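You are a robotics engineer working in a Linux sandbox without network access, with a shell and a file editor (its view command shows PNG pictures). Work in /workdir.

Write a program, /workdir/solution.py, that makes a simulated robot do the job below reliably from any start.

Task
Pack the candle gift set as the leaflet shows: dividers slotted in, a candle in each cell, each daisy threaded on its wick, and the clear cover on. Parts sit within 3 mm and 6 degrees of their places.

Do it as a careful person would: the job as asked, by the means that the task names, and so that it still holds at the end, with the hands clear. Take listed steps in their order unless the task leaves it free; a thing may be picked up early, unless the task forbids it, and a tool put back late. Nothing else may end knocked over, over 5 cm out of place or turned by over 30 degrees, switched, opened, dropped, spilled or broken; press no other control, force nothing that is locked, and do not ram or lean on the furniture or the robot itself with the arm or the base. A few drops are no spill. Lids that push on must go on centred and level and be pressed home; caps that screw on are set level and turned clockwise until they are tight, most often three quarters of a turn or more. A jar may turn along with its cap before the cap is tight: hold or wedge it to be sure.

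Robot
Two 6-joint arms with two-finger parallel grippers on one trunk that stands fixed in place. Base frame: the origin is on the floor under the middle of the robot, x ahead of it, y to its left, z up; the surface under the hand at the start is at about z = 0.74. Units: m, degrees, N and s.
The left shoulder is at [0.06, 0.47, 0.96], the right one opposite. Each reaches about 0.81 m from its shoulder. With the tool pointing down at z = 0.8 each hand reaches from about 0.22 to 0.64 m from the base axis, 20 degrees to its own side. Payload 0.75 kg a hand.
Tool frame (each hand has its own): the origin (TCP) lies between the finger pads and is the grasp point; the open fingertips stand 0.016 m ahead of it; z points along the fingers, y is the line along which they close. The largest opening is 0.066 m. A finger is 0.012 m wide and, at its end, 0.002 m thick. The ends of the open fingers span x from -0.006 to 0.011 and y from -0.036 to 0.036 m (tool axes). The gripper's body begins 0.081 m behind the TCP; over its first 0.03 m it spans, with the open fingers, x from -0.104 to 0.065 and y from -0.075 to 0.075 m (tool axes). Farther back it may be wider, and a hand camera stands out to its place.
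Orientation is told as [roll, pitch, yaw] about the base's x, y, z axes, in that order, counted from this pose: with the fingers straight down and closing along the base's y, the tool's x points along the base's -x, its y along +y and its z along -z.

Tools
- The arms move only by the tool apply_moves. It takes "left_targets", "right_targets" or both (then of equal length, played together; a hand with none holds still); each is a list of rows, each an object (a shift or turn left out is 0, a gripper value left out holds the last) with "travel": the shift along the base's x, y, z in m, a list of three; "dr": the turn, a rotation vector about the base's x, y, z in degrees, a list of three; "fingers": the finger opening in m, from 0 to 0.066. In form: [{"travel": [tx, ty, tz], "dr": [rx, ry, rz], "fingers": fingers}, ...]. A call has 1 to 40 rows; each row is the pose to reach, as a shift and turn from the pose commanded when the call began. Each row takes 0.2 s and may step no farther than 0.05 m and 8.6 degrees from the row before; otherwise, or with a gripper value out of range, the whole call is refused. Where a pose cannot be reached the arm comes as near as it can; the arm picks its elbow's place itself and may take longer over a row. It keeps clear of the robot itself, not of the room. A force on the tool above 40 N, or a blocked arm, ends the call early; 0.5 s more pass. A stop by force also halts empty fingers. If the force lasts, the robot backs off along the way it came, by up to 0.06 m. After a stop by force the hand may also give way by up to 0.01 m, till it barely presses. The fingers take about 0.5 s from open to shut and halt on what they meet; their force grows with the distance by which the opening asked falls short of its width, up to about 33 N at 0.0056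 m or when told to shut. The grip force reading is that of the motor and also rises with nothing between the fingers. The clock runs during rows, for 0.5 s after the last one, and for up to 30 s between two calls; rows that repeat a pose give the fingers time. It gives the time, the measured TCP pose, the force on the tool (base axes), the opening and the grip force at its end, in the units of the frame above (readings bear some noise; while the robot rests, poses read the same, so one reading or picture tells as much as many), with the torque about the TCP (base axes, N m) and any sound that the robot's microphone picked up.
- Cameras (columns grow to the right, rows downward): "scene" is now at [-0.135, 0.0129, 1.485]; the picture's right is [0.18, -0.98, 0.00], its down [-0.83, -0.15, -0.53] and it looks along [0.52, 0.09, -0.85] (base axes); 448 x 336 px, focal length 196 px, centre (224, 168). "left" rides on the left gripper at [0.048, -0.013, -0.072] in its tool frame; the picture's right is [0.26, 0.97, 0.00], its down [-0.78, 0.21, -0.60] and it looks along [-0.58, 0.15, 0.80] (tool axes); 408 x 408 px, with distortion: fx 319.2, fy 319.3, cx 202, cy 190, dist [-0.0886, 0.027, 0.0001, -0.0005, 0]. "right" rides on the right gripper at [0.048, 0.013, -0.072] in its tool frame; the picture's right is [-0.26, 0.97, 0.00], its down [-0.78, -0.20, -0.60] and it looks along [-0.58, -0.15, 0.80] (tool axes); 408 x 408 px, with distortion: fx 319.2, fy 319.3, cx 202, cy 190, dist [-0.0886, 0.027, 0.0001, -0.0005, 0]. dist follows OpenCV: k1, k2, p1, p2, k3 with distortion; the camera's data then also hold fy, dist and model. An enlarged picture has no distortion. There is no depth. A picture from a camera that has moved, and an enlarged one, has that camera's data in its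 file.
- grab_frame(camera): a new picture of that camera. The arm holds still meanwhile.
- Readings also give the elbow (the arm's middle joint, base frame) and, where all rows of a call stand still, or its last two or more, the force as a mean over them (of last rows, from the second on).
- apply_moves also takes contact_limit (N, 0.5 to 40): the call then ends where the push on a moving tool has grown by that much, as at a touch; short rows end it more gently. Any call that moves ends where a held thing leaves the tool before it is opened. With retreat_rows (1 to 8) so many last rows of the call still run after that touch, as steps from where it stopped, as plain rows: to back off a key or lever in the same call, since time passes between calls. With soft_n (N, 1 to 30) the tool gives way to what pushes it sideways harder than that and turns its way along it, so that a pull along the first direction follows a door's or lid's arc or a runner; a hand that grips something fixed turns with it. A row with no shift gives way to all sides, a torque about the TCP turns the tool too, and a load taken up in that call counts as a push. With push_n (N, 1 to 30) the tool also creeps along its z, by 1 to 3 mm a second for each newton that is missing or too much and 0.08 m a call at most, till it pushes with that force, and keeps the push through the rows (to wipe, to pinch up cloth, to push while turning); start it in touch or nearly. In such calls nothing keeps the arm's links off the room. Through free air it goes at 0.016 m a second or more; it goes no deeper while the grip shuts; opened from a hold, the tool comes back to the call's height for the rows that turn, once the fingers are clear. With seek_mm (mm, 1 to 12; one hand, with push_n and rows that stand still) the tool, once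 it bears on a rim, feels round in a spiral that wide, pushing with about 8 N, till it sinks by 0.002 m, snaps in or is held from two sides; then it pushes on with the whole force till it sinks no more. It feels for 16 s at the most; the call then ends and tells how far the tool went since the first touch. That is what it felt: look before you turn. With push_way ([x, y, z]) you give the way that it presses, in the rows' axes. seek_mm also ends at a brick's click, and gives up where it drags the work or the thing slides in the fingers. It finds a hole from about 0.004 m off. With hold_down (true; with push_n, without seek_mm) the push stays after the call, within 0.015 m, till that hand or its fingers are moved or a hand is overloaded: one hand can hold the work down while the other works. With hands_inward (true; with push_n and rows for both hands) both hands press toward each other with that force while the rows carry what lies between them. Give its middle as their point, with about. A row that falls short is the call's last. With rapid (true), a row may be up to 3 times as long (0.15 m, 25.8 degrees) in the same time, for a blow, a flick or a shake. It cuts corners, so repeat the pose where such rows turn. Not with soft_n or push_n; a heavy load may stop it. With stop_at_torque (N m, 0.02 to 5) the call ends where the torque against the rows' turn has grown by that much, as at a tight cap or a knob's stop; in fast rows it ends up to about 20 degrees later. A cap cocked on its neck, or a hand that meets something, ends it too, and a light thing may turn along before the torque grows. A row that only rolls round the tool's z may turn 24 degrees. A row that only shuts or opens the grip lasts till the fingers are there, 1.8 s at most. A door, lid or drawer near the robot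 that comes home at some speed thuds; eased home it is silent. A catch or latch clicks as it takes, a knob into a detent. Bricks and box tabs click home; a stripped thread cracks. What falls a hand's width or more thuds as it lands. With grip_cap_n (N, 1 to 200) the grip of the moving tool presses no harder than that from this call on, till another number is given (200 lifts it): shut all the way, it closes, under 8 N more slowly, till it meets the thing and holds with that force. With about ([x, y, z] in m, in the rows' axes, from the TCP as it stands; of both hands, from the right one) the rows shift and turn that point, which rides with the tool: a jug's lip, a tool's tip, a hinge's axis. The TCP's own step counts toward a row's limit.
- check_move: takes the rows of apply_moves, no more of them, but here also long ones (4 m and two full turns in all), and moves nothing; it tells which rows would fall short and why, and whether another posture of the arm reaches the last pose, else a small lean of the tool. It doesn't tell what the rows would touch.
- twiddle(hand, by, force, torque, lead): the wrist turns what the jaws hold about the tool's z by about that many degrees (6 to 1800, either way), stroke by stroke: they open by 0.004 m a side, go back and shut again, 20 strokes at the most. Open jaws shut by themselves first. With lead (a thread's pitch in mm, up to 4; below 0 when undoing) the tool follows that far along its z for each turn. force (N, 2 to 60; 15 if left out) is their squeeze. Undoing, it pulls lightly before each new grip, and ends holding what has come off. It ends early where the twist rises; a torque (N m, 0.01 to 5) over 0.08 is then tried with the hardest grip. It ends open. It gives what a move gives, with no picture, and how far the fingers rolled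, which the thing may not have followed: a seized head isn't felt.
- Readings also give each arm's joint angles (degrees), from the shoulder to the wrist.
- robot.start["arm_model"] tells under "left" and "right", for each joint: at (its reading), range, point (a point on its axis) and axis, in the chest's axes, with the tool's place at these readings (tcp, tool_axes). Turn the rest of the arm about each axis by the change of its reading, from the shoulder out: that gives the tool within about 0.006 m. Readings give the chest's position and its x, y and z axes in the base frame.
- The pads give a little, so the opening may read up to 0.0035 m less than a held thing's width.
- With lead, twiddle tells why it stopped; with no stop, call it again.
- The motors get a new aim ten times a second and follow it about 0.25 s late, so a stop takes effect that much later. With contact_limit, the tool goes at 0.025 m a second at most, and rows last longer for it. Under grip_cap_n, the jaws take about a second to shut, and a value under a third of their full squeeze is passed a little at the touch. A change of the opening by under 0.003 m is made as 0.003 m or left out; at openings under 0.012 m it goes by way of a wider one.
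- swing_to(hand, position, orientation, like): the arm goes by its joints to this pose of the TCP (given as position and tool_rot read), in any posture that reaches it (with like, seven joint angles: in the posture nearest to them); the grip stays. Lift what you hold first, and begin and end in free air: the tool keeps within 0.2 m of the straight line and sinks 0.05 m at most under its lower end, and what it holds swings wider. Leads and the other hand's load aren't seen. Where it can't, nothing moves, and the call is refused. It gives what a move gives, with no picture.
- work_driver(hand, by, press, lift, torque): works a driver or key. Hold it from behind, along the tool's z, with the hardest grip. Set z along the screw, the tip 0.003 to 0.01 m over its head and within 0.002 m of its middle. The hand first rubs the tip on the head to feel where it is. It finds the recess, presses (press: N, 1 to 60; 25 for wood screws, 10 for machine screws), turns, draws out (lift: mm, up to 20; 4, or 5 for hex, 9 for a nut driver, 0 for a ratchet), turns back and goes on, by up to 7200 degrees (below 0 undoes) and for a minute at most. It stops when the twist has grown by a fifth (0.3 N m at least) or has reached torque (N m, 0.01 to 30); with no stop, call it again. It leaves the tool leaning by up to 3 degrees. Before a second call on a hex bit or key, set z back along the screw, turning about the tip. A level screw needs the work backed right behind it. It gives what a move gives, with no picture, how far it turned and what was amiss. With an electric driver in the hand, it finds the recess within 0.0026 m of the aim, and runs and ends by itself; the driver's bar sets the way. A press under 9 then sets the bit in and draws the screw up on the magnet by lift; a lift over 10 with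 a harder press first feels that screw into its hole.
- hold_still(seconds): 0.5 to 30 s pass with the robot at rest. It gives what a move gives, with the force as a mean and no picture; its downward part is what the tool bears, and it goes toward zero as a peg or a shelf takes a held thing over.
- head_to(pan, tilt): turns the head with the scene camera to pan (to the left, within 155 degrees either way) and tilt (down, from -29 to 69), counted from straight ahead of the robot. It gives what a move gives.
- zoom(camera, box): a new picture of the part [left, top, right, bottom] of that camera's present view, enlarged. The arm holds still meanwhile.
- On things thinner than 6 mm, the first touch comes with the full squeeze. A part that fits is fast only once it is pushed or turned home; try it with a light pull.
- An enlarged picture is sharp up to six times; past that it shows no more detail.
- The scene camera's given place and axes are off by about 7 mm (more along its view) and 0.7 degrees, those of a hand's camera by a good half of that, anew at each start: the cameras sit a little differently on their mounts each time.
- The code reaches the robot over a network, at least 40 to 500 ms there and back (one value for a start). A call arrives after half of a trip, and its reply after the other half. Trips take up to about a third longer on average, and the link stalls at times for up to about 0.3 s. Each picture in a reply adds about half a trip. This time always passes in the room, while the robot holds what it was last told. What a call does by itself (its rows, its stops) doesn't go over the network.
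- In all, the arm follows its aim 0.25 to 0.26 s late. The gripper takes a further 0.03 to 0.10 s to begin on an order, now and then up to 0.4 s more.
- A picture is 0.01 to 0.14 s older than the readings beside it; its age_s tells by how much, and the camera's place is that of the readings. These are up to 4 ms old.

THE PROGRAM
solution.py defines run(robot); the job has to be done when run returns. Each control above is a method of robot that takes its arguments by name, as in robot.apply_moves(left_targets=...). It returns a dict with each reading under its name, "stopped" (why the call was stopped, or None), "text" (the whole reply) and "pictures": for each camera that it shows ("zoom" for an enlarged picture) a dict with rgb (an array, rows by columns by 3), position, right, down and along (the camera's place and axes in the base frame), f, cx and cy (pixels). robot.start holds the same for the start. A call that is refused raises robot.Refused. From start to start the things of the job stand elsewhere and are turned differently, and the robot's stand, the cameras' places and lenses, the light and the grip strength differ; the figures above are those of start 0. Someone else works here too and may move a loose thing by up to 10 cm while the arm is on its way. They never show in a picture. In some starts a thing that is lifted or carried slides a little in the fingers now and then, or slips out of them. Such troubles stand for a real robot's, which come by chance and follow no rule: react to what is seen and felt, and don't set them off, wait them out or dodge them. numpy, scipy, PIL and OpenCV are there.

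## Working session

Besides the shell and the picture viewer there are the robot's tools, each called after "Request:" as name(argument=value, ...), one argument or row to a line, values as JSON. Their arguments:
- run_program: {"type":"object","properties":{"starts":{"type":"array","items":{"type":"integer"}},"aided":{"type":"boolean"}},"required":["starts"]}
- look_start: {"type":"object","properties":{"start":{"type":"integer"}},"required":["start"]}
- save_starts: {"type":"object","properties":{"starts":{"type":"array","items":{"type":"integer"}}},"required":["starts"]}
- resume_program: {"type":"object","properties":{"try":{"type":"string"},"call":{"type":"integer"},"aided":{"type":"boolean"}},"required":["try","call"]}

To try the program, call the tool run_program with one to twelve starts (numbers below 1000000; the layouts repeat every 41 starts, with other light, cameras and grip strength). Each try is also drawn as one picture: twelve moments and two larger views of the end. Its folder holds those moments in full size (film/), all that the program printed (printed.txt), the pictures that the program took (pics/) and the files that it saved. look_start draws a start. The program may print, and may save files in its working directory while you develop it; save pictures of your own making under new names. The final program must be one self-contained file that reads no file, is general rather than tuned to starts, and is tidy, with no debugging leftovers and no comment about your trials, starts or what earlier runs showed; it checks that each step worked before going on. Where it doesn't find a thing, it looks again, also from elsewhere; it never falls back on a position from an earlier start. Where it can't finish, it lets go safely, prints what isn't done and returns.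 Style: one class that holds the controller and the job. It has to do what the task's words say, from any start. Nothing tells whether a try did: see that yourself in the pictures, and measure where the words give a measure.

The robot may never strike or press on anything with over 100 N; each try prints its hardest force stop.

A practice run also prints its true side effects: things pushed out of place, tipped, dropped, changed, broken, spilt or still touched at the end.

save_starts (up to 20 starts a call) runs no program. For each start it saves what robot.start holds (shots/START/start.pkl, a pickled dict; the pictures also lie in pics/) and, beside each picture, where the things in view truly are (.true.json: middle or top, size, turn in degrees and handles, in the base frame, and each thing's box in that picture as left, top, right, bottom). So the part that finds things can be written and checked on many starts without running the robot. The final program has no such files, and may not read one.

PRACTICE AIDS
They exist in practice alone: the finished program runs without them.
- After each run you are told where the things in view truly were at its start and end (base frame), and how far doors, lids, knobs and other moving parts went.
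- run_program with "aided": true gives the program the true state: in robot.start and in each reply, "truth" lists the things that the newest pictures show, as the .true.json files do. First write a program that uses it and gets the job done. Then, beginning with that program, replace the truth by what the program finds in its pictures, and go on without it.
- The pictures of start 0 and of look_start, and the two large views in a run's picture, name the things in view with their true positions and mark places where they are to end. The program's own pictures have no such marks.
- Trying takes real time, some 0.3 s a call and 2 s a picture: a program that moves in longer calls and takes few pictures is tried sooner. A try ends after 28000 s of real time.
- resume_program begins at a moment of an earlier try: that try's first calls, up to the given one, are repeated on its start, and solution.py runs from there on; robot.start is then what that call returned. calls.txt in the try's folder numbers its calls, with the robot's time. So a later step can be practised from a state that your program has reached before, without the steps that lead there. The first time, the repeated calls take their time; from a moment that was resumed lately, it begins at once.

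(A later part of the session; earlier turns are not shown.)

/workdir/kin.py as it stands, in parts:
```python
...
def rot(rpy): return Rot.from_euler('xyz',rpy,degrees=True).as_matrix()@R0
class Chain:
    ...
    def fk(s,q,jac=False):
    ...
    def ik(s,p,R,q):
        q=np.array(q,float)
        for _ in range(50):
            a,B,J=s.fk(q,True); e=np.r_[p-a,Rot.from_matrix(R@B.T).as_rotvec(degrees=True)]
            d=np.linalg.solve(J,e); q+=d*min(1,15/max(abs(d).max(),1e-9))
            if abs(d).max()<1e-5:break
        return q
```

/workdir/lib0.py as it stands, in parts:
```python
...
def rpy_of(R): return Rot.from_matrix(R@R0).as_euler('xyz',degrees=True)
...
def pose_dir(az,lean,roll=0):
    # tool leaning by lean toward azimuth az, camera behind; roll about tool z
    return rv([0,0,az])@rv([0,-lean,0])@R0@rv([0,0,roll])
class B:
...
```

```bash
cd /workdir && cat pk.py plot.py mont.py; ls runs; cat an8.py | head -120
```

```text
import sys,pickle,glob
from PIL import Image,ImageDraw
import numpy as np
# usage: pk.py out cols scale files(.pkl)...
out,cols,sc=sys.argv[1],int(sys.argv[2]),float(sys.argv[3])
ims=[]
for f in sys.argv[4:]:
    d=pickle.load(open(f,'rb')); P=list(d['pictures'].values())[0] if 'pictures' in d else d
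    i=Image.fromarray(P['rgb'])
    if P['down'][2]>0: i=i.rotate(180)
    i=i.resize((int(i.width*sc),int(i.height*sc)),Image.LANCZOS)
    ImageDraw.Draw(i).text((2,2),f.split('/')[-1][:-4],fill=(255,255,0)); ims.append(i)
w=max(i.width for i in ims);h=max(i.height for i in ims)
M=Image.new('RGB',(w*min(cols,len(ims)),h*((len(ims)+cols-1)//cols)))
for k,i in enumerate(ims): M.paste(i,((k%cols)*w,(k//cols)*h))
M.save(out)
import numpy as np, cv2
COL=[(200,60,0),(0,0,220),(0,140,0),(0,0,0),(180,0,180),(0,150,200)]
def panel(series,w=700,h=190,title='',xs=None,line=True):
    im=np.full((h,w,3),255,np.uint8)
    allv=np.concatenate([np.asarray(s,float) for s in series]); lo,hi=np.nanmin(allv),np.nanmax(allv)
    if hi-lo<1e-9: hi=lo+1
    X=[np.arange(len(s)) if xs is None else np.asarray(xs[k] if isinstance(xs,list) else xs) for k,s in enumerate(series)]
    x0,x1=min(x.min() for x in X),max(x.max() for x in X)
    st=10**np.floor(np.log10((hi-lo)/2)); st*= 1 if (hi-lo)/st<8 else 2 if (hi-lo)/st<14 else 5
    Y=lambda v:int(h-8-(v-lo)/(hi-lo)*(h-22))
    for g in np.arange(np.ceil(lo/st)*st,hi,st):
        cv2.line(im,(45,Y(g)),(w,Y(g)),(215,215,215)); cv2.putText(im,f'{g:.4g}' if abs(g)>1e-9 else '0',(0,Y(g)+4),0,.38,(0,0,0))
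    for k,s in enumerate(series):
        pts=[(int(48+(x-x0)/(x1-x0+1e-12)*(w-55)),Y(v)) for x,v in zip(X[k],s) if np.isfinite(v)]
        if line: cv2.polylines(im,[np.array(pts)],False,COL[k%6],1,cv2.LINE_AA)
        for p in pts: cv2.circle(im,p,2,COL[k%6],-1)
    cv2.putText(im,f'{title}  x:{x0:.3g}..{x1:.3g}',(50,11),0,.42,(0,0,0)); cv2.rectangle(im,(0,0),(w-1,h-1),(120,120,120))
    return im
def save(rows,f='tmp/a.png'): cv2.imwrite(f,np.vstack([np.hstack(r) for r in rows]))
import sys
from PIL import Image
# usage: mont.py out cols scale files...
out,cols,sc=sys.argv[1],int(sys.argv[2]),float(sys.argv[3])
ims=[Image.open(f).convert('RGB') for f in sys.argv[4:]]
ims=[i.resize((int(i.width*sc),int(i.height*sc)),Image.LANCZOS) for i in ims]
w=max(i.width for i in ims);h=max(i.height for i in ims)
rows=(len(ims)+cols-1)//cols
M=Image.new('RGB',(w*cols,h*rows))
for k,i in enumerate(ims): M.paste(i,((k%cols)*w,(k//cols)*h))
M.save(out)
002_start1
003_start0
004_start0
005_start1
005_start10
005_start11
005_start12
005_start2
005_start3
005_start4
005_start5
005_start6
005_start7
005_start8
005_start9
006_start3
007_start3
008_start10
008_start3
009_start4
010_start4
011_start4
011_start5
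012_start4
013_start4
import pickle,sys,numpy as np,glob
from kin import *
from plot import *
run=sys.argv[1];h='left'
st=pickle.load(open(run+'/start.pk','rb')); out=pickle.load(open(run+'/out.pk','rb'))
C=Chain(st['arm_model'][h],np.array(st['chest position']))
rows=[]
for j in (0,4,2,1):
    o=[x for x in out if x[0]==j]
    Qc=np.array([x[1] for x in o]);Qr=np.array([C.ik(np.array(x[2][h+'_position']),rot(x[2][h+'_tool_rot']),x[1]) for x in o]);P=np.array([x[2][h+'_position'] for x in o])*1e3
    Pc=np.array([C.fk(q)[0] for q in Qc])*1e3
    e=np.array([np.cos(-.67),np.sin(-.67),0]);M=np.array([e,np.cross([0,0,1],e),[0,0,1]])
    rows.append([panel([Qc[:,j]-Qc[0,j],Qr[:,j]-Qc[0,j]],title=f'q{j}',h=250),panel(list(((P-P[0])@M.T).T),title='radial,tang,z mm',h=250)])
save(rows)
```

View /workdir/start0/pics/000_scene.png

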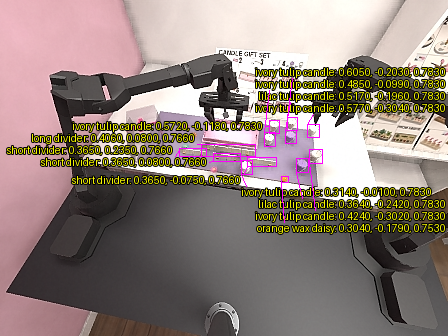

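```bash
cd /workdir && ls runs/005_start1 runs/006_start3 runs/008_start3 runs/010_start4 runs/009_start4 | head -200; cat solution.py | tail -60; python3 -c "
import pickle
s=pickle.load(open('shots/0/start.pkl','rb'))
print(s.keys()); print(s['arm_model'])
"; cat shots/0/pics/*scene*.true.json | head -60
```

```text
runs/005_start1:
000_scene.pkl
001_zscene.pkl
002_zscene.pkl
003_zscene.pkl
004_zscene.pkl
005_zscene.pkl
calls.txt
film
film.png
pics
printed.txt
solution.py

runs/006_start3:
000_right.pkl
001_zrightlie_top.pkl
002_right.pkl
003_zrightlie_a.pkl
004_right.pkl
005_zrightlie_b.pkl
006_right.pkl
007_zrightside.pkl
008_right.pkl
009_zrighttop.pkl
010_right.pkl
011_zrightobl.pkl
012_left.pkl
013_zleftdtop.pkl
014_left.pkl
015_zleftdobl.pkl
016_left.pkl
017_zleftdside.pkl
018_left.pkl
019_zleftsd.pkl
020_zleftsd2.pkl
021_left.pkl
022_zleftld.pkl
023_zleftld2.pkl
024_left.pkl
025_zleftstand.pkl
026_left.pkl
027_zleftrib.pkl
028_left.pkl
029_zleftribtop.pkl
calls.txt
film
film.png
log.pkl
pics
printed.txt
solution.py

runs/008_start3:
000_left.pkl
001_left.pkl
002_left.pkl
003_left.pkl
004_left.pkl
005_left.pkl
006_left.pkl
007_left.pkl
008_left.pkl
009_left.pkl
010_left.pkl
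011_left.pkl
012_left.pkl
013_left.pkl
014_left.pkl
015_left.pkl
016_left.pkl
017_left.pkl
018_left.pkl
019_left.pkl
020_left.pkl
021_left.pkl
022_left.pkl
023_left.pkl
024_left.pkl
025_left.pkl
026_right.pkl
027_right.pkl
028_right.pkl
029_right.pkl
030_right.pkl
031_right.pkl
032_right.pkl
033_right.pkl
calls.txt
film
film.png
log.pkl
pics
printed.txt
solution.py
start.pk

runs/009_start4:
000_left.pkl
001_zleftside.pkl
002_zleftside2.pkl
003_left.pkl
004_zleftfront.pkl
005_zleftfront2.pkl
006_right0.044.pkl
007_right0.027.pkl
008_right0.012.pkl
009_right0.0.pkl
calls.txt
film
film.png
pics
printed.txt
solution.py
start.pk

runs/010_start4:
000_left.pkl
001_zleftbowtop.pkl
002_left.pkl
003_zleftbowa.pkl
004_left.pkl
005_zleftbowb.pkl
006_left.pkl
calls.txt
film
film.png
log.pkl
pics
printed.txt
solution.py
start.pk
        hw=P['f']*w/z/2; H,W=P['rgb'].shape[:2]; hh=hw*H/W
        u=np.clip(u,hw,W-hw);v=np.clip(v,hh,H-hh)
        return s.zoom(cam,[u-hw,v-hh,u+hw,v+hh],tag)
    def view(s,h,target,az,lean,dist,roll=0):
        R=pose_dir(az,lean,roll); c=CAMP[h]; d=R@(-c/np.linalg.norm(c))
        p=np.array(target)-d*(dist-np.linalg.norm(c))
        p0=s.cmd[h][0]
        return s.move(h,p,R,hold=2)
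    def done(s): pickle.dump(s.log,open('log.pkl','wb'))
import numpy as np
from scipy.spatial.transform import Rotation as Rot
R0=np.diag([-1.,1,-1])
def rv(v): return Rot.from_rotvec(v,degrees=True).as_matrix()
def rot(rpy): return Rot.from_euler('xyz',rpy,degrees=True).as_matrix()@R0
class Chain:
    def __init__(s,m,chest):
        idx=[0,1,3,4,5,6]
        s.q0=np.array(m['at'])[idx]; s.P=np.array(m['point'])[idx]+chest; A=np.array(m['axis'])[idx]; s.A=A/np.linalg.norm(A,axis=1)[:,None]
        s.p=np.array(m['tcp'])+chest; U,_,V=np.linalg.svd(np.array(m['tool_axes']).T); s.R=U@V
        s.rng=np.array(m['range'])[idx]
    def fk(s,q,jac=False):
        R=np.eye(3);t=np.zeros(3);ax=[];pt=[]
        for i in range(6):
            ax.append(R@s.A[i]);pt.append(R@s.P[i]+t)
            Ri=rv(s.A[i]*(q[i]-s.q0[i])); t=t+R@(s.P[i]-Ri@s.P[i]); R=R@Ri
        p=R@s.p+t
        if not jac: return p,R@s.R
        ax=np.array(ax);J=np.vstack([np.cross(ax,p-np.array(pt)).T*np.pi/180,ax.T])
        return p,R@s.R,J
    def ik(s,p,R,q):
        q=np.array(q,float)
        for _ in range(50):
            a,B,J=s.fk(q,True); e=np.r_[p-a,Rot.from_matrix(R@B.T).as_rotvec(degrees=True)]
            d=np.linalg.solve(J,e); q+=d*min(1,15/max(abs(d).max(),1e-9))
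            if abs(d).max()<1e-5:break
        return q
def run(robot):
    b=B(robot); b.quiet=True; st=robot.start
    np.set_printoptions(precision=2,suppress=True,linewidth=200)
    h='left'
    C=Chain(st['arm_model'][h],np.array(st['chest position']))
    p=np.array([0.5,0.12,0.90]);R=pose_dir(-40,12)
    b.last=robot.swing_to(hand=h,position=list(p),orientation=list(rpy_of(R))); b.cmd[h]=[p,R]
    q0=C.ik(p,R,np.array(b.last[h+'_joint angles'])[[0,1,3,4,5,6]])
    def play(qs):
        p0,Ra=b.cmd[h]; rows=[]
        for q in qs:
            pp,RR=C.fk(q); rows.append({'travel':list(pp-p0),'dr':list(Rot.from_matrix(RR@Ra.T).as_rotvec(degrees=True))})
        b.last=robot.apply_moves(left_targets=rows); b.cmd[h]=[pp,RR]
        return np.array(b.last[h+'_position'])-pp
    rng=np.random.default_rng(0)
    e=np.array([np.cos(-.67),np.sin(-.67),0]);M=np.array([e,np.cross([0,0,1],e),[0,0,1]])
    W=np.array([0,0,0,1,1,0.]);A=np.array([1,-2.2,-1.5,1,1,1.]);Q=np.array([1,0,0,0,1,0.]);E2=np.array([1,0,1.5,0,0,0])
    for name,mask,pat in (('wrist fast',W,[1.5,0]),('wrist slow',W,[1.5,1,.5,0]),('wrist big',W,[3,3,1.5,0]),('wrist hold',W,[1.5,1.5,0,0]),('all',A,[1.5,1.5,.75,0]),('all slow',A,[1.5,1.5,1.1,.8,.5,.25,0,0]),('q0q4',Q,[1.2,1.2,.6,0]),('q0q2',E2,[1.2,1.2,.6,0])):
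        out=[];play([q0+A*2,q0+A*2,q0-A,q0-A,q0])
        for k in range(9):
            q=q0+(mask!=0)*rng.uniform(-.3,.3,6)
            out.append(M@play([q+mask*a for a in pat])*1e3)
        out=np.array(out)[1:]; arc=out[:,0]-0.1*out[:,2]
        print(name,'mean',out.mean(0),'sd',out.std(0),'\n   rad',arc-arc.mean(),'tan',out[:,1]-out[:,1].mean())
dict_keys(['stopped', 'text', 'time_s', 'left_position', 'left_tool_rot', 'left_wrist_force', 'left_moment', 'left_opening', 'left_grip_force', 'left_joint angles', 'left_elbow', 'right_position', 'right_tool_rot', 'right_wrist_force', 'right_moment', 'right_opening', 'right_grip_force', 'right_joint angles', 'right_elbow', 'chest position', 'chest axes', 'head pan, tilt', 'pictures', 'arm_model'])
{'left': {'at': [53.53, 23.93, 0.0, 68.84, -0.03, 88.17, 53.22], 'range': [[-175.0, 175.0], [-104.0, 70.0], [0.0, 0.0], [2.0, 178.0], [-175.0, 175.0], [-105.0, 126.0], [-175.0, 175.0]], 'point': [[0.06, 0.47, -0.048], [0.06, 0.47, 0.0], [0.06, 0.47, 0.0], [0.1647, 0.3284, 0.2501], [0.2834, 0.1677, 0.2404], [0.3428, 0.0874, 0.2356], [0.3418, 0.0888, 0.1308]], 'axis': [[0.0, 0.0, -1.0], [0.8042, 0.5944, 0.0], [0.0, 0.0, 0.0], [0.8042, 0.5944, 0.0], [-0.5937, 0.8032, 0.0483], [0.8042, 0.5944, 0.0006], [0.0093, -0.0135, 0.9999]], 'slides': [False, False, False, False, False, False, False], 'tcp': [0.341, 0.0901, 0.0359], 'tool_axes': [[-1.0, 0.0046, 0.0086], [0.0048, 0.9999, 0.0135], [-0.0085, 0.0135, -0.9999]]}, 'right': {'at': [31.12, 11.06, 0.0, 88.66, 0.06, 81.14, 30.91], 'range': [[-175.0, 175.0], [-104.0, 70.0], [0.0, 0.0], [2.0, 178.0], [-175.0, 175.0], [-105.0, 126.0], [-175.0, 175.0]], 'point': [[0.06, -0.47, -0.048], [0.06, -0.47, 0.0], [0.06, -0.47, 0.0], [0.1593, -0.4101, 0.283], [0.3281, -0.3082, 0.2493], [0.4125, -0.2573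, 0.2324], [0.4111, -0.258, 0.1276]], 'axis': [[0.0, 0.0, 1.0], [-0.5168, 0.8561, 0.0], [0.0, 0.0, 0.0], [-0.5168, 0.8561, 0.0], [0.8438, 0.5094, -0.1687], [-0.5166, 0.8562, 0.0011], [-0.0133, -0.0068, -0.9999]], 'slides': [False, False, False, False, False, False, False], 'tcp': [0.4099, -0.2586, 0.0327], 'tool_axes': [[-0.9999, -0.0026, 0.0125], [-0.0026, 1.0, -0.0067], [-0.0125, -0.0068, -0.9999]]}}
{"time_s": 0.0, "things": [{"name": "long divider", "centre": [0.406, 0.08, 0.766], "size": [0.246, 0.003, 0.034], "yaw": -90.0, "tilt": 0, "foot_top_z": [0.749, 0.783], "box": [201, 144, 255, 156]}, {"name": "short divider", "centre": [0.365, 0.235, 0.766], "size": [0.122, 0.003, 0.034], "yaw": -90.0, "tilt": 0, "foot_top_z": [0.749, 0.783], "box": [179, 148, 206, 156]}, {"name": "short divider", "centre": [0.365, 0.08, 0.766], "size": [0.122, 0.003, 0.034], "yaw": -90.0, "tilt": 0, "foot_top_z": [0.749, 0.783], "box": [213, 153, 240, 161]}, {"name": "short divider", "centre": [0.365, -0.075, 0.766], "size": [0.122, 0.003, 0.034], "yaw": -90.0, "tilt": 0, "foot_top_z": [0.749, 0.783], "box": [247, 157, 276, 166]}, {"name": "ivory tulip candle", "centre": [0.314, -0.01, 0.783], "size": [0.044, 0.043, 0.069], "yaw": 86.0, "tilt": 0, "foot_top_z": [0.749, 0.818], "box": [241, 160, 252, 174]}, {"name": "ivory tulip candle", "centre": [0.572, -0.118, 0.783], "size": [0.044, 0.043, 0.069], "yaw": 153.0, "tilt": 0, "foot_top_z": [0.749, 0.818], "box": [269, 120, 279, 133]}, {"name": "teal wax daisy", "centre": [0.329, 0.226, 0.753], "size": [0.027, 0.027, 0.009], "yaw": -74.0, "tilt": 0, "foot_top_z": [0.749, 0.758]}, {"name": "ivory tulip candle", "centre": [0.577, -0.304, 0.783], "size": [0.044, 0.043, 0.069], "yaw": -73.0, "tilt": 0, "foot_top_z": [0.749, 0.818], "box": [307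, 124, 319, 137]}, {"name": "pink wax daisy", "centre": [0.297, 0.124, 0.753], "size": [0.027, 0.027, 0.009], "yaw": -70.0, "tilt": 0, "foot_top_z": [0.749, 0.758]}, {"name": "lilac tulip candle", "centre": [0.517, -0.196, 0.783], "size": [0.044, 0.043, 0.069], "yaw": 176.0, "tilt": 0, "foot_top_z": [0.749, 0.818], "box": [285, 130, 296, 143]}, {"name": "lilac tulip candle", "centre": [0.364, -0.242, 0.783], "size": [0.044, 0.043, 0.069], "yaw": -2.0, "tilt": 0, "foot_top_z": [0.749, 0.818], "box": [296, 158, 308, 172]}, {"name": "ivory tulip candle", "centre": [0.424, -0.302, 0.783], "size": [0.044, 0.043, 0.069], "yaw": 12.0, "tilt": 0, "foot_top_z": [0.749, 0.818], "box": [309, 149, 322, 163]}, {"name": "ivory tulip candle", "centre": [0.485, -0.099, 0.783], "size": [0.044, 0.043, 0.069], "yaw": 77.0, "tilt": 0, "foot_top_z": [0.749, 0.818], "box": [264, 132, 275, 146]}, {"name": "teal wax daisy", "centre": [0.398, 0.279, 0.753], "size": [0.027, 0.027, 0.009], "yaw": 143.0, "tilt": 0, "foot_top_z": [0.749, 0.758]}, {"name": "ivory tulip candle", "centre": [0.605, -0.203, 0.783], "size": [0.044, 0.043, 0.069], "yaw": -89.0, "tilt": 0, "foot_top_z": [0.749, 0.818], "box": [287, 117, 297, 130]}, {"name": "orange wax daisy", "centre": [0.304, -0.179, 0.753], "size": [0.027, 0.027, 0.009], "yaw": 47.0, "tilt": 0, "foot_top_z": [0.749, 0.758], "box": [281, 176, 288, 182]}]}
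```

```bash
cd /workdir && python3 pk.py tmp/a.png 3 1.2 runs/005_start3/00[0-5]*.pkl && python3 pk.py tmp/b.png 4 0.9 runs/006_start3/0{01,03,05,07,09,11,13,15,17,19,22,27}_*.pkl && python3 pk.py tmp/c.png 4 0.9 runs/009_start4/00{1,2,4,5,6,7,8,9}*.pkl runs/010_start4/00{0,1,3,5}*.pkl
```

```text
(no output)
```

View /workdir/tmp/a.png

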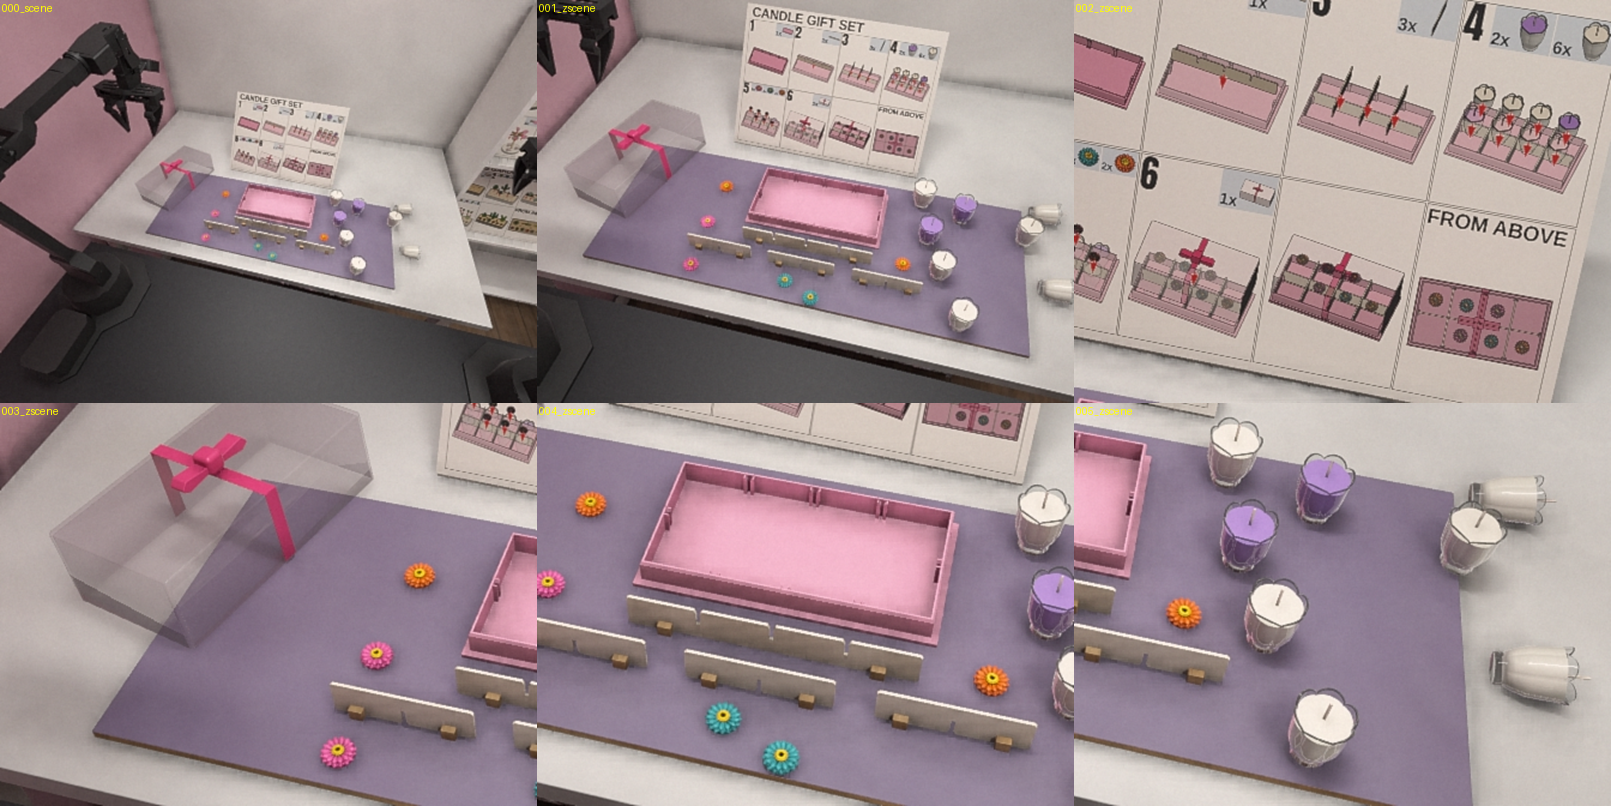

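View /workdir/tmp/b.png

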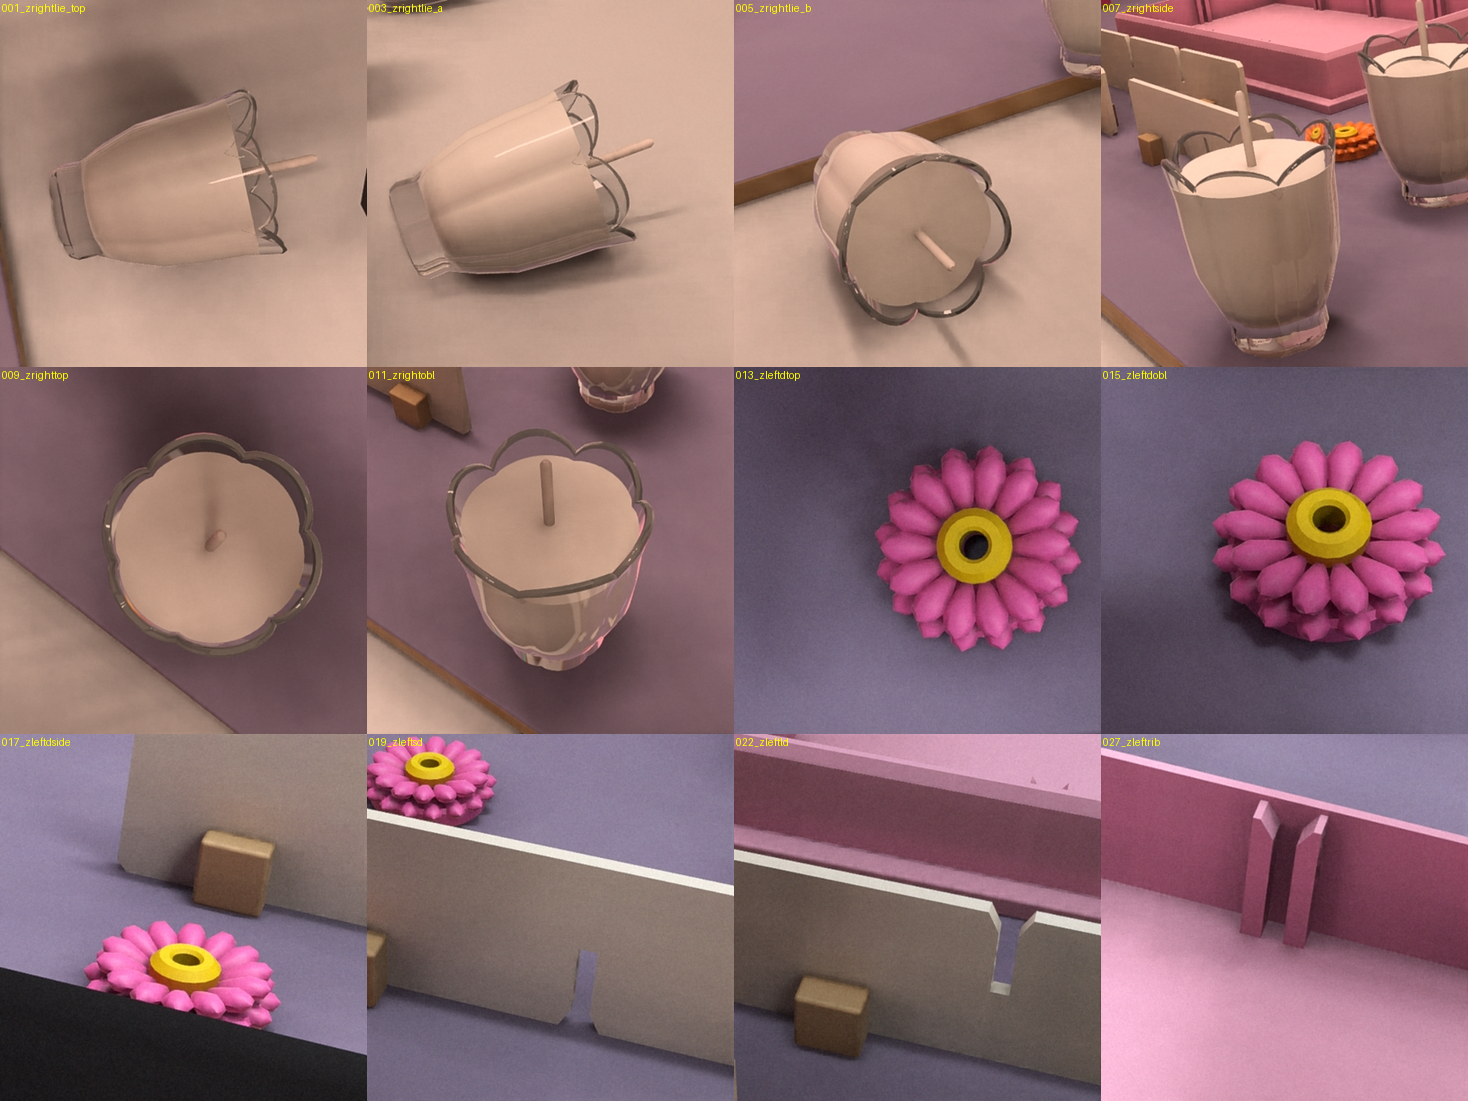

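View /workdir/tmp/c.png

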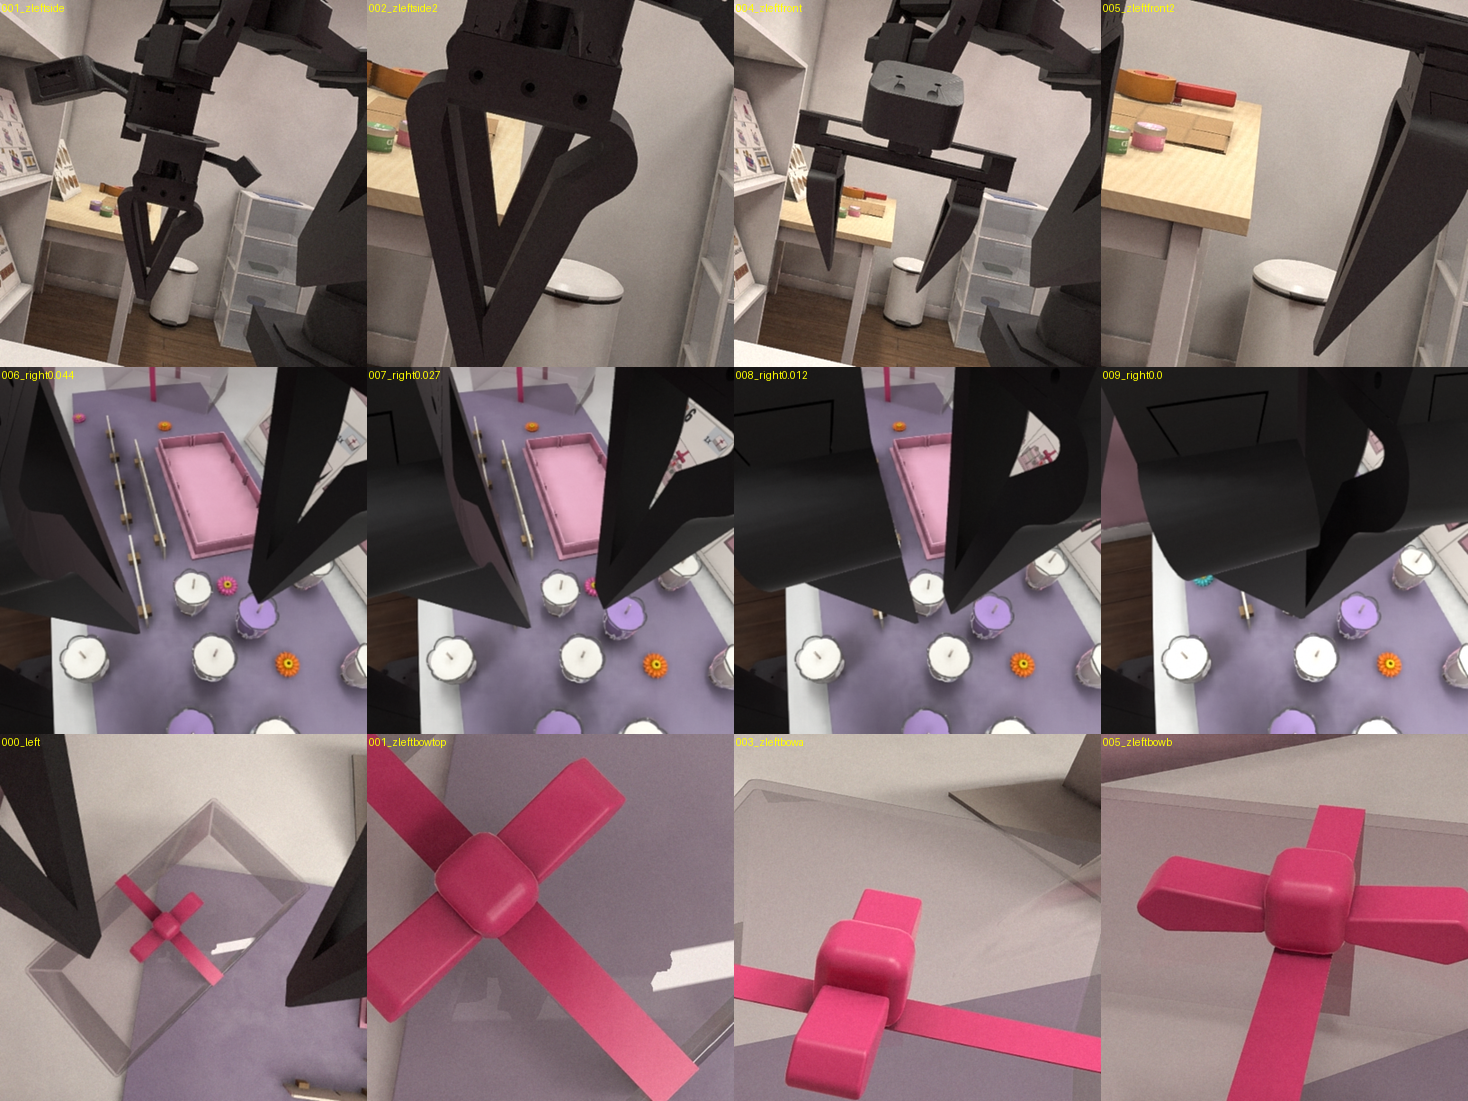

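```bash
cd /workdir && cat > t14.py <<'EOF'
def run(robot):
    b=B(robot); b.quiet=True; st=robot.start
    np.set_printoptions(precision=2,suppress=True,linewidth=200)
    h='left'
    C=Chain(st['arm_model'][h],np.array(st['chest position']))
    rng=np.random.default_rng(0)
    for p,az,lean in (((0.5,0.12,0.87),-38.5,10),((0.48,0.33,0.87),-18.4,0)):
        p=np.array(p);R=pose_dir(az,lean)
        b.last=robot.swing_to(hand=h,position=list(p),orientation=list(rpy_of(R))); b.cmd[h]=[p,R]
        q0=C.ik(p,R,np.array(b.last[h+'_joint angles'])[[0,1,3,4,5,6]])
        def play(qs):
            p0,Ra=b.cmd[h]; rows=[]
            for q in qs:
                pp,RR=C.fk(q); rows.append({'travel':list(pp-p0),'dr':list(Rot.from_matrix(RR@Ra.T).as_rotvec(degrees=True))})
            b.last=robot.apply_moves(left_targets=rows); b.cmd[h]=[pp,RR]
            return np.array(b.last[h+'_position'])-pp
        e=np.array([np.cos(np.radians(az)),np.sin(np.radians(az)),0]);M=np.array([e,np.cross([0,0,1],e),[0,0,1]])
        U=C.ik(p+[0,0,.01],R,q0)-q0
        print('per 10mm up',U)
        W=np.array([0,0,0,1,1,0.]);S=np.array([1,0,0,1,0,1.]);Q=np.array([1,0,0,0,1,0.])
        A=U*3+S
        B2=np.array([1,np.sign(U[1])*2.5,np.sign(U[2])*1.8,1,np.sign(U[4])*1.2,1])
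        for name,mask,pat in (('wrist fast',W,[1.5,0]),('wrist slow',W,[1.5,1,.5,0]),('q0q4',Q,[1.2,1.2,.6,0]),('up',A,[1,1,.5,0]),('upfast',A,[1,1,0]),('upslow',A,[1,1,.7,.45,.25,.1,0]),('all',B2,[1,1,.5,0]),('allslow',B2,[1,1,.7,.45,.25,.1,0]),('shake',B2,[1,-.8,.6,-.45,.3,-.2,.1,0])):
            out=[];play([q0+A*.5,q0+A,q0+A,q0+A*.5,q0])
            for k in range(8):
                q=C.ik(p+np.r_[rng.uniform(-.002,.002,2),0],R,q0) if mask[1] else q0+(mask!=0)*rng.uniform(-.3,.3,6)
                out.append(M@play([q+mask*a for a in pat])*1e3)
            out=np.array(out)[1:]
            print(f'{name:10s} mean',out.mean(0),'sd',out.std(0))
EOF
cat lib0.py kin.py t14.py > solution.py
```

```text
(no output)
```

Request:
run_program(
  starts=[4],
)

```text
start 4: the program crashed; ended at 122 s after 75 calls; force stops 0; side effects: none; picture: runs/014_start4/film.png
truly, at the start (base frame, m): long divider middle [0.406, 0.18, 0.766], turned -90.0 degrees; short divider middle [0.365, 0.335, 0.766], turned -90.0 degrees; short divider middle [0.365, 0.18, 0.766], turned -90.0 degrees; short divider middle [0.365, 0.025, 0.766], turned -90.0 degrees; ivory tulip candle middle [0.578, -0.02, 0.783], turned -90.0 degrees; ivory tulip candle middle [0.58, -0.149, 0.783], turned -65.0 degrees; teal wax daisy middle [0.297, 0.162, 0.753], turned 93.0 degrees; ivory tulip candle middle [0.299, -0.07, 0.783], turned 172.0 degrees; lilac tulip candle middle [0.482, -0.065, 0.783], turned 80.0 degrees; lilac tulip candle middle [0.382, -0.159, 0.783], turned 84.0 degrees; ivory tulip candle middle [0.451, -0.186, 0.783], turned 59.0 degrees; ivory tulip candle middle [0.422, -0.02, 0.783], turned -90.0 degrees; teal wax daisy middle [0.319, 0.048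, 0.753], turned 119.0 degrees; ivory tulip candle middle [0.422, -0.098, 0.783], turned -90.0 degrees; orange wax daisy middle [0.51, -0.118, 0.753], turned 92.0 degrees; clear cover middle [0.517, 0.55, 0.799], turned -38.0 degrees
truly, at the end (base frame, m): long divider middle [0.406, 0.18, 0.766], turned -90.0 degrees; short divider middle [0.365, 0.335, 0.766], turned -90.0 degrees; short divider middle [0.365, 0.18, 0.766], turned -90.0 degrees; short divider middle [0.365, 0.025, 0.766], turned -90.0 degrees; ivory tulip candle middle [0.578, -0.02, 0.783], turned -90.0 degrees; ivory tulip candle middle [0.58, -0.149, 0.783], turned -65.0 degrees; teal wax daisy middle [0.297, 0.162, 0.753], turned 93.0 degrees; ivory tulip candle middle [0.299, -0.07, 0.783], turned 172.0 degrees; lilac tulip candle middle [0.482, -0.065, 0.783], turned 80.0 degrees; lilac tulip candle middle [0.382, -0.159, 0.783], turned 84.0 degrees; ivory tulip candle middle [0.451, -0.186, 0.783], turned 59.0 degrees; ivory tulip candle middle [0.422, -0.02, 0.783], turned -90.0 degrees; teal wax daisy middle [0.319, 0.048, 0.753], turned 119.0 degrees; ivory tulip candle middle [0.422, -0.098, 0.783], turned -90.0 degrees; orange wax daisy middle [0.51, -0.118, 0.753], turned 92.0 degrees; clear cover middle [0.517, 0.55, 0.799], turned -38.0 degrees
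per 10mm up [ 0.   -0.61 -0.86  0.    1.47 -0.  ]
wrist fast mean [-3.32 -1.09 -8.94] sd [0.67 0.49 0.53]
wrist slow mean [-3.67 -0.85 -9.35] sd [0.69 0.32 0.64]
q0q4       mean [-4.73  0.3  -9.08] sd [0.63 0.55 0.86]
up         mean [-1.23 -0.46 -3.2 ] sd [0.46 0.71 0.58]
upfast     mean [-0.84 -0.9  -3.44] sd [0.92 0.43 0.65]
upslow     mean [-1.85 -1.48 -4.4 ] sd [0.35 0.59 0.59]
all        mean [-1.58 -0.63 -3.99] sd [1.04 0.37 0.69]
allslow    mean [-2.2  -1.25 -3.97] sd [0.29 0.89 1.23]
Traceback (most recent call last):
  File "solution.py", line 109, in run
    out.append(M@play([q+mask*a for a in pat])*1e3)
                 ~~~~^^^^^^^^^^^^^^^^^^^^^^^^^
  File "solution.py", line 97, in play
    b.last=robot.apply_moves(left_targets=rows); b.cmd[h]=[pp,RR]
           ~~~~~~~~~~~~~~~~~^^^^^^^^^^^^^^^^^^^
Refused: row 2 steps farther than a row can; nothing moved
```

```bash
cd /workdir && cat > an9.py <<'EOF'
import pickle,numpy as np,cv2
from kin import *
np.set_printoptions(precision=4,suppress=True,linewidth=200)
ims=[]
for h in('left','right'):
    acc=0
    for s in range(20):
        st=pickle.load(open(f'shots/{s}/start.pkl','rb'));P=st['pictures'][h]
        R=rot(st[h+'_tool_rot']);p=np.array(st[h+'_position'])
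        Rc=np.array([P['right'],P['down'],P['along']]).T
        if s<6: print(h,s,R.T@(np.array(P['position'])-p),(R.T@Rc).T.ravel(),P['f'],P['fy'],P['cx'],P['cy'],P['dist'][:2],st[h+'_opening'])
        acc=acc+(cv2.GaussianBlur(P['rgb'],(0,0),1).max(2)<60)/20
    ims.append(cv2.resize((acc*255).astype(np.uint8)[::-1,::-1],None,fx=1.5,fy=1.5))
cv2.imwrite('tmp/a.png',np.hstack(ims))
EOF
python3 an9.py; python3 mont.py tmp/b.png 4 0.9 shots/{0,1,2,3}/pics/*left.png shots/{0,1,2,3}/pics/*right.png; cat an5.py | head -80
```

```text
left 0 [ 0.0488 -0.0127 -0.0723] [ 0.2579  0.9662  0.0008 -0.7757  0.2074 -0.5962 -0.5761  0.153   0.8029] 319.2 319.3 202.0 190.0 [-0.0886  0.027 ] 0.0661
left 1 [ 0.0478 -0.0127 -0.0719] [ 0.2555  0.9668 -0.0007 -0.7754  0.2044 -0.5975 -0.5775  0.1532  0.8019] 319.2 319.3 202.0 190.0 [-0.0886  0.027 ] 0.066
left 2 [ 0.0479 -0.0127 -0.0722] [ 0.2545  0.967  -0.0005 -0.7759  0.2039 -0.597  -0.5772  0.1523  0.8023] 319.2 319.3 202.0 190.0 [-0.0886  0.027 ] 0.0659
left 3 [ 0.0481 -0.0125 -0.0721] [ 0.2577  0.9662  0.0019 -0.7748  0.2078 -0.5972 -0.5774  0.1525  0.8021] 319.2 319.3 202.0 190.0 [-0.0886  0.027 ] 0.066
left 4 [ 0.0487 -0.0131 -0.0718] [ 0.2558  0.9667 -0.0004 -0.7761  0.2051 -0.5964 -0.5764  0.1529  0.8026] 319.2 319.3 202.0 190.0 [-0.0886  0.027 ] 0.066
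left 5 [ 0.0478 -0.0126 -0.0721] [ 0.256   0.9667  0.0001 -0.7767  0.2056 -0.5954 -0.5755  0.1524  0.8034] 319.2 319.3 202.0 190.0 [-0.0886  0.027 ] 0.066
right 0 [ 0.0485  0.0129 -0.0722] [-0.2542  0.9671  0.0006 -0.7766 -0.2038 -0.5959 -0.5764 -0.1521  0.803 ] 319.2 319.3 202.0 190.0 [-0.0886  0.027 ] 0.0661
right 1 [ 0.0483  0.0134 -0.0719] [-0.2567  0.9665  0.0001 -0.7757 -0.2059 -0.5966 -0.5766 -0.1532  0.8026] 319.2 319.3 202.0 190.0 [-0.0886  0.027 ] 0.066
right 2 [ 0.0482  0.0132 -0.0721] [-0.2568  0.9665 -0.0001 -0.7757 -0.2062 -0.5965 -0.5764 -0.1532  0.8026] 319.2 319.3 202.0 190.0 [-0.0886  0.027 ] 0.0659
right 3 [ 0.0484  0.0128 -0.0727] [-0.2538  0.9673  0.0015 -0.7759 -0.2026 -0.5973 -0.5775 -0.1528  0.8019] 319.2 319.3 202.0 190.0 [-0.0886  0.027 ] 0.066
right 4 [ 0.0482  0.0128 -0.0721] [-0.256   0.9667 -0.     -0.7758 -0.2054 -0.5966 -0.5766 -0.1527  0.8025] 319.2 319.3 202.0 190.0 [-0.0886  0.027 ] 0.066
right 5 [ 0.0483  0.0133 -0.0719] [-0.2552  0.9669  0.0009 -0.7769 -0.2045 -0.5956 -0.5758 -0.1528  0.8032] 319.2 319.3 202.0 190.0 [-0.0886  0.027 ] 0.066
import pickle,glob,sys
from vis import *
import kin
from scipy.optimize import least_squares
np.set_printoptions(linewidth=200,suppress=True,precision=2)
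V,g=pickle.load(open('tmp/V3.pk','rb'))
for run in ('008_start3','008_start10'):
  st=pickle.load(open(f'runs/{run}/start.pk','rb'))
  for h in ('left',):
    C=kin.Chain(st['arm_model'][h],np.array(st['chest position']))
    W=[v for v in V if run in v.name and h in v.name]
    P=st['pictures'][h]; v0=View(P); Rt=kin.rot(st[h+'_tool_rot']); Rm=Rt.T@v0.R0; pm=Rt.T@(v0.t0-st[h+'_position'])
    print(run,h,'mount',pm*1e3)
    prev=None
    for v in W:
        qj=np.array(v.d['last'][h+'_joint angles'])[[0,1,3,4,5,6]]
        Ra=v.R0@Rm.T; pa=v.t0-Ra@pm; Rb=v.R@Rm.T; pb=v.t-Rb@pm
        qa=C.ik(pa,Ra,qj); qb=C.ik(pb,Rb,qj); v.qa=qa
        print(np.round(qa).astype(int),'dir',''.join('+' if x>0 else '-' for x in qa-(prev if prev is not None else qa)),'dq',qb-qa,'dp',np.round((pb-pa)*1e3,1),'dRtool',Rot.from_matrix(Ra.T@Rb).as_rotvec(degrees=True),'%.2f'%np.mean(abs(v.res[3])<.6)); prev=qa
```

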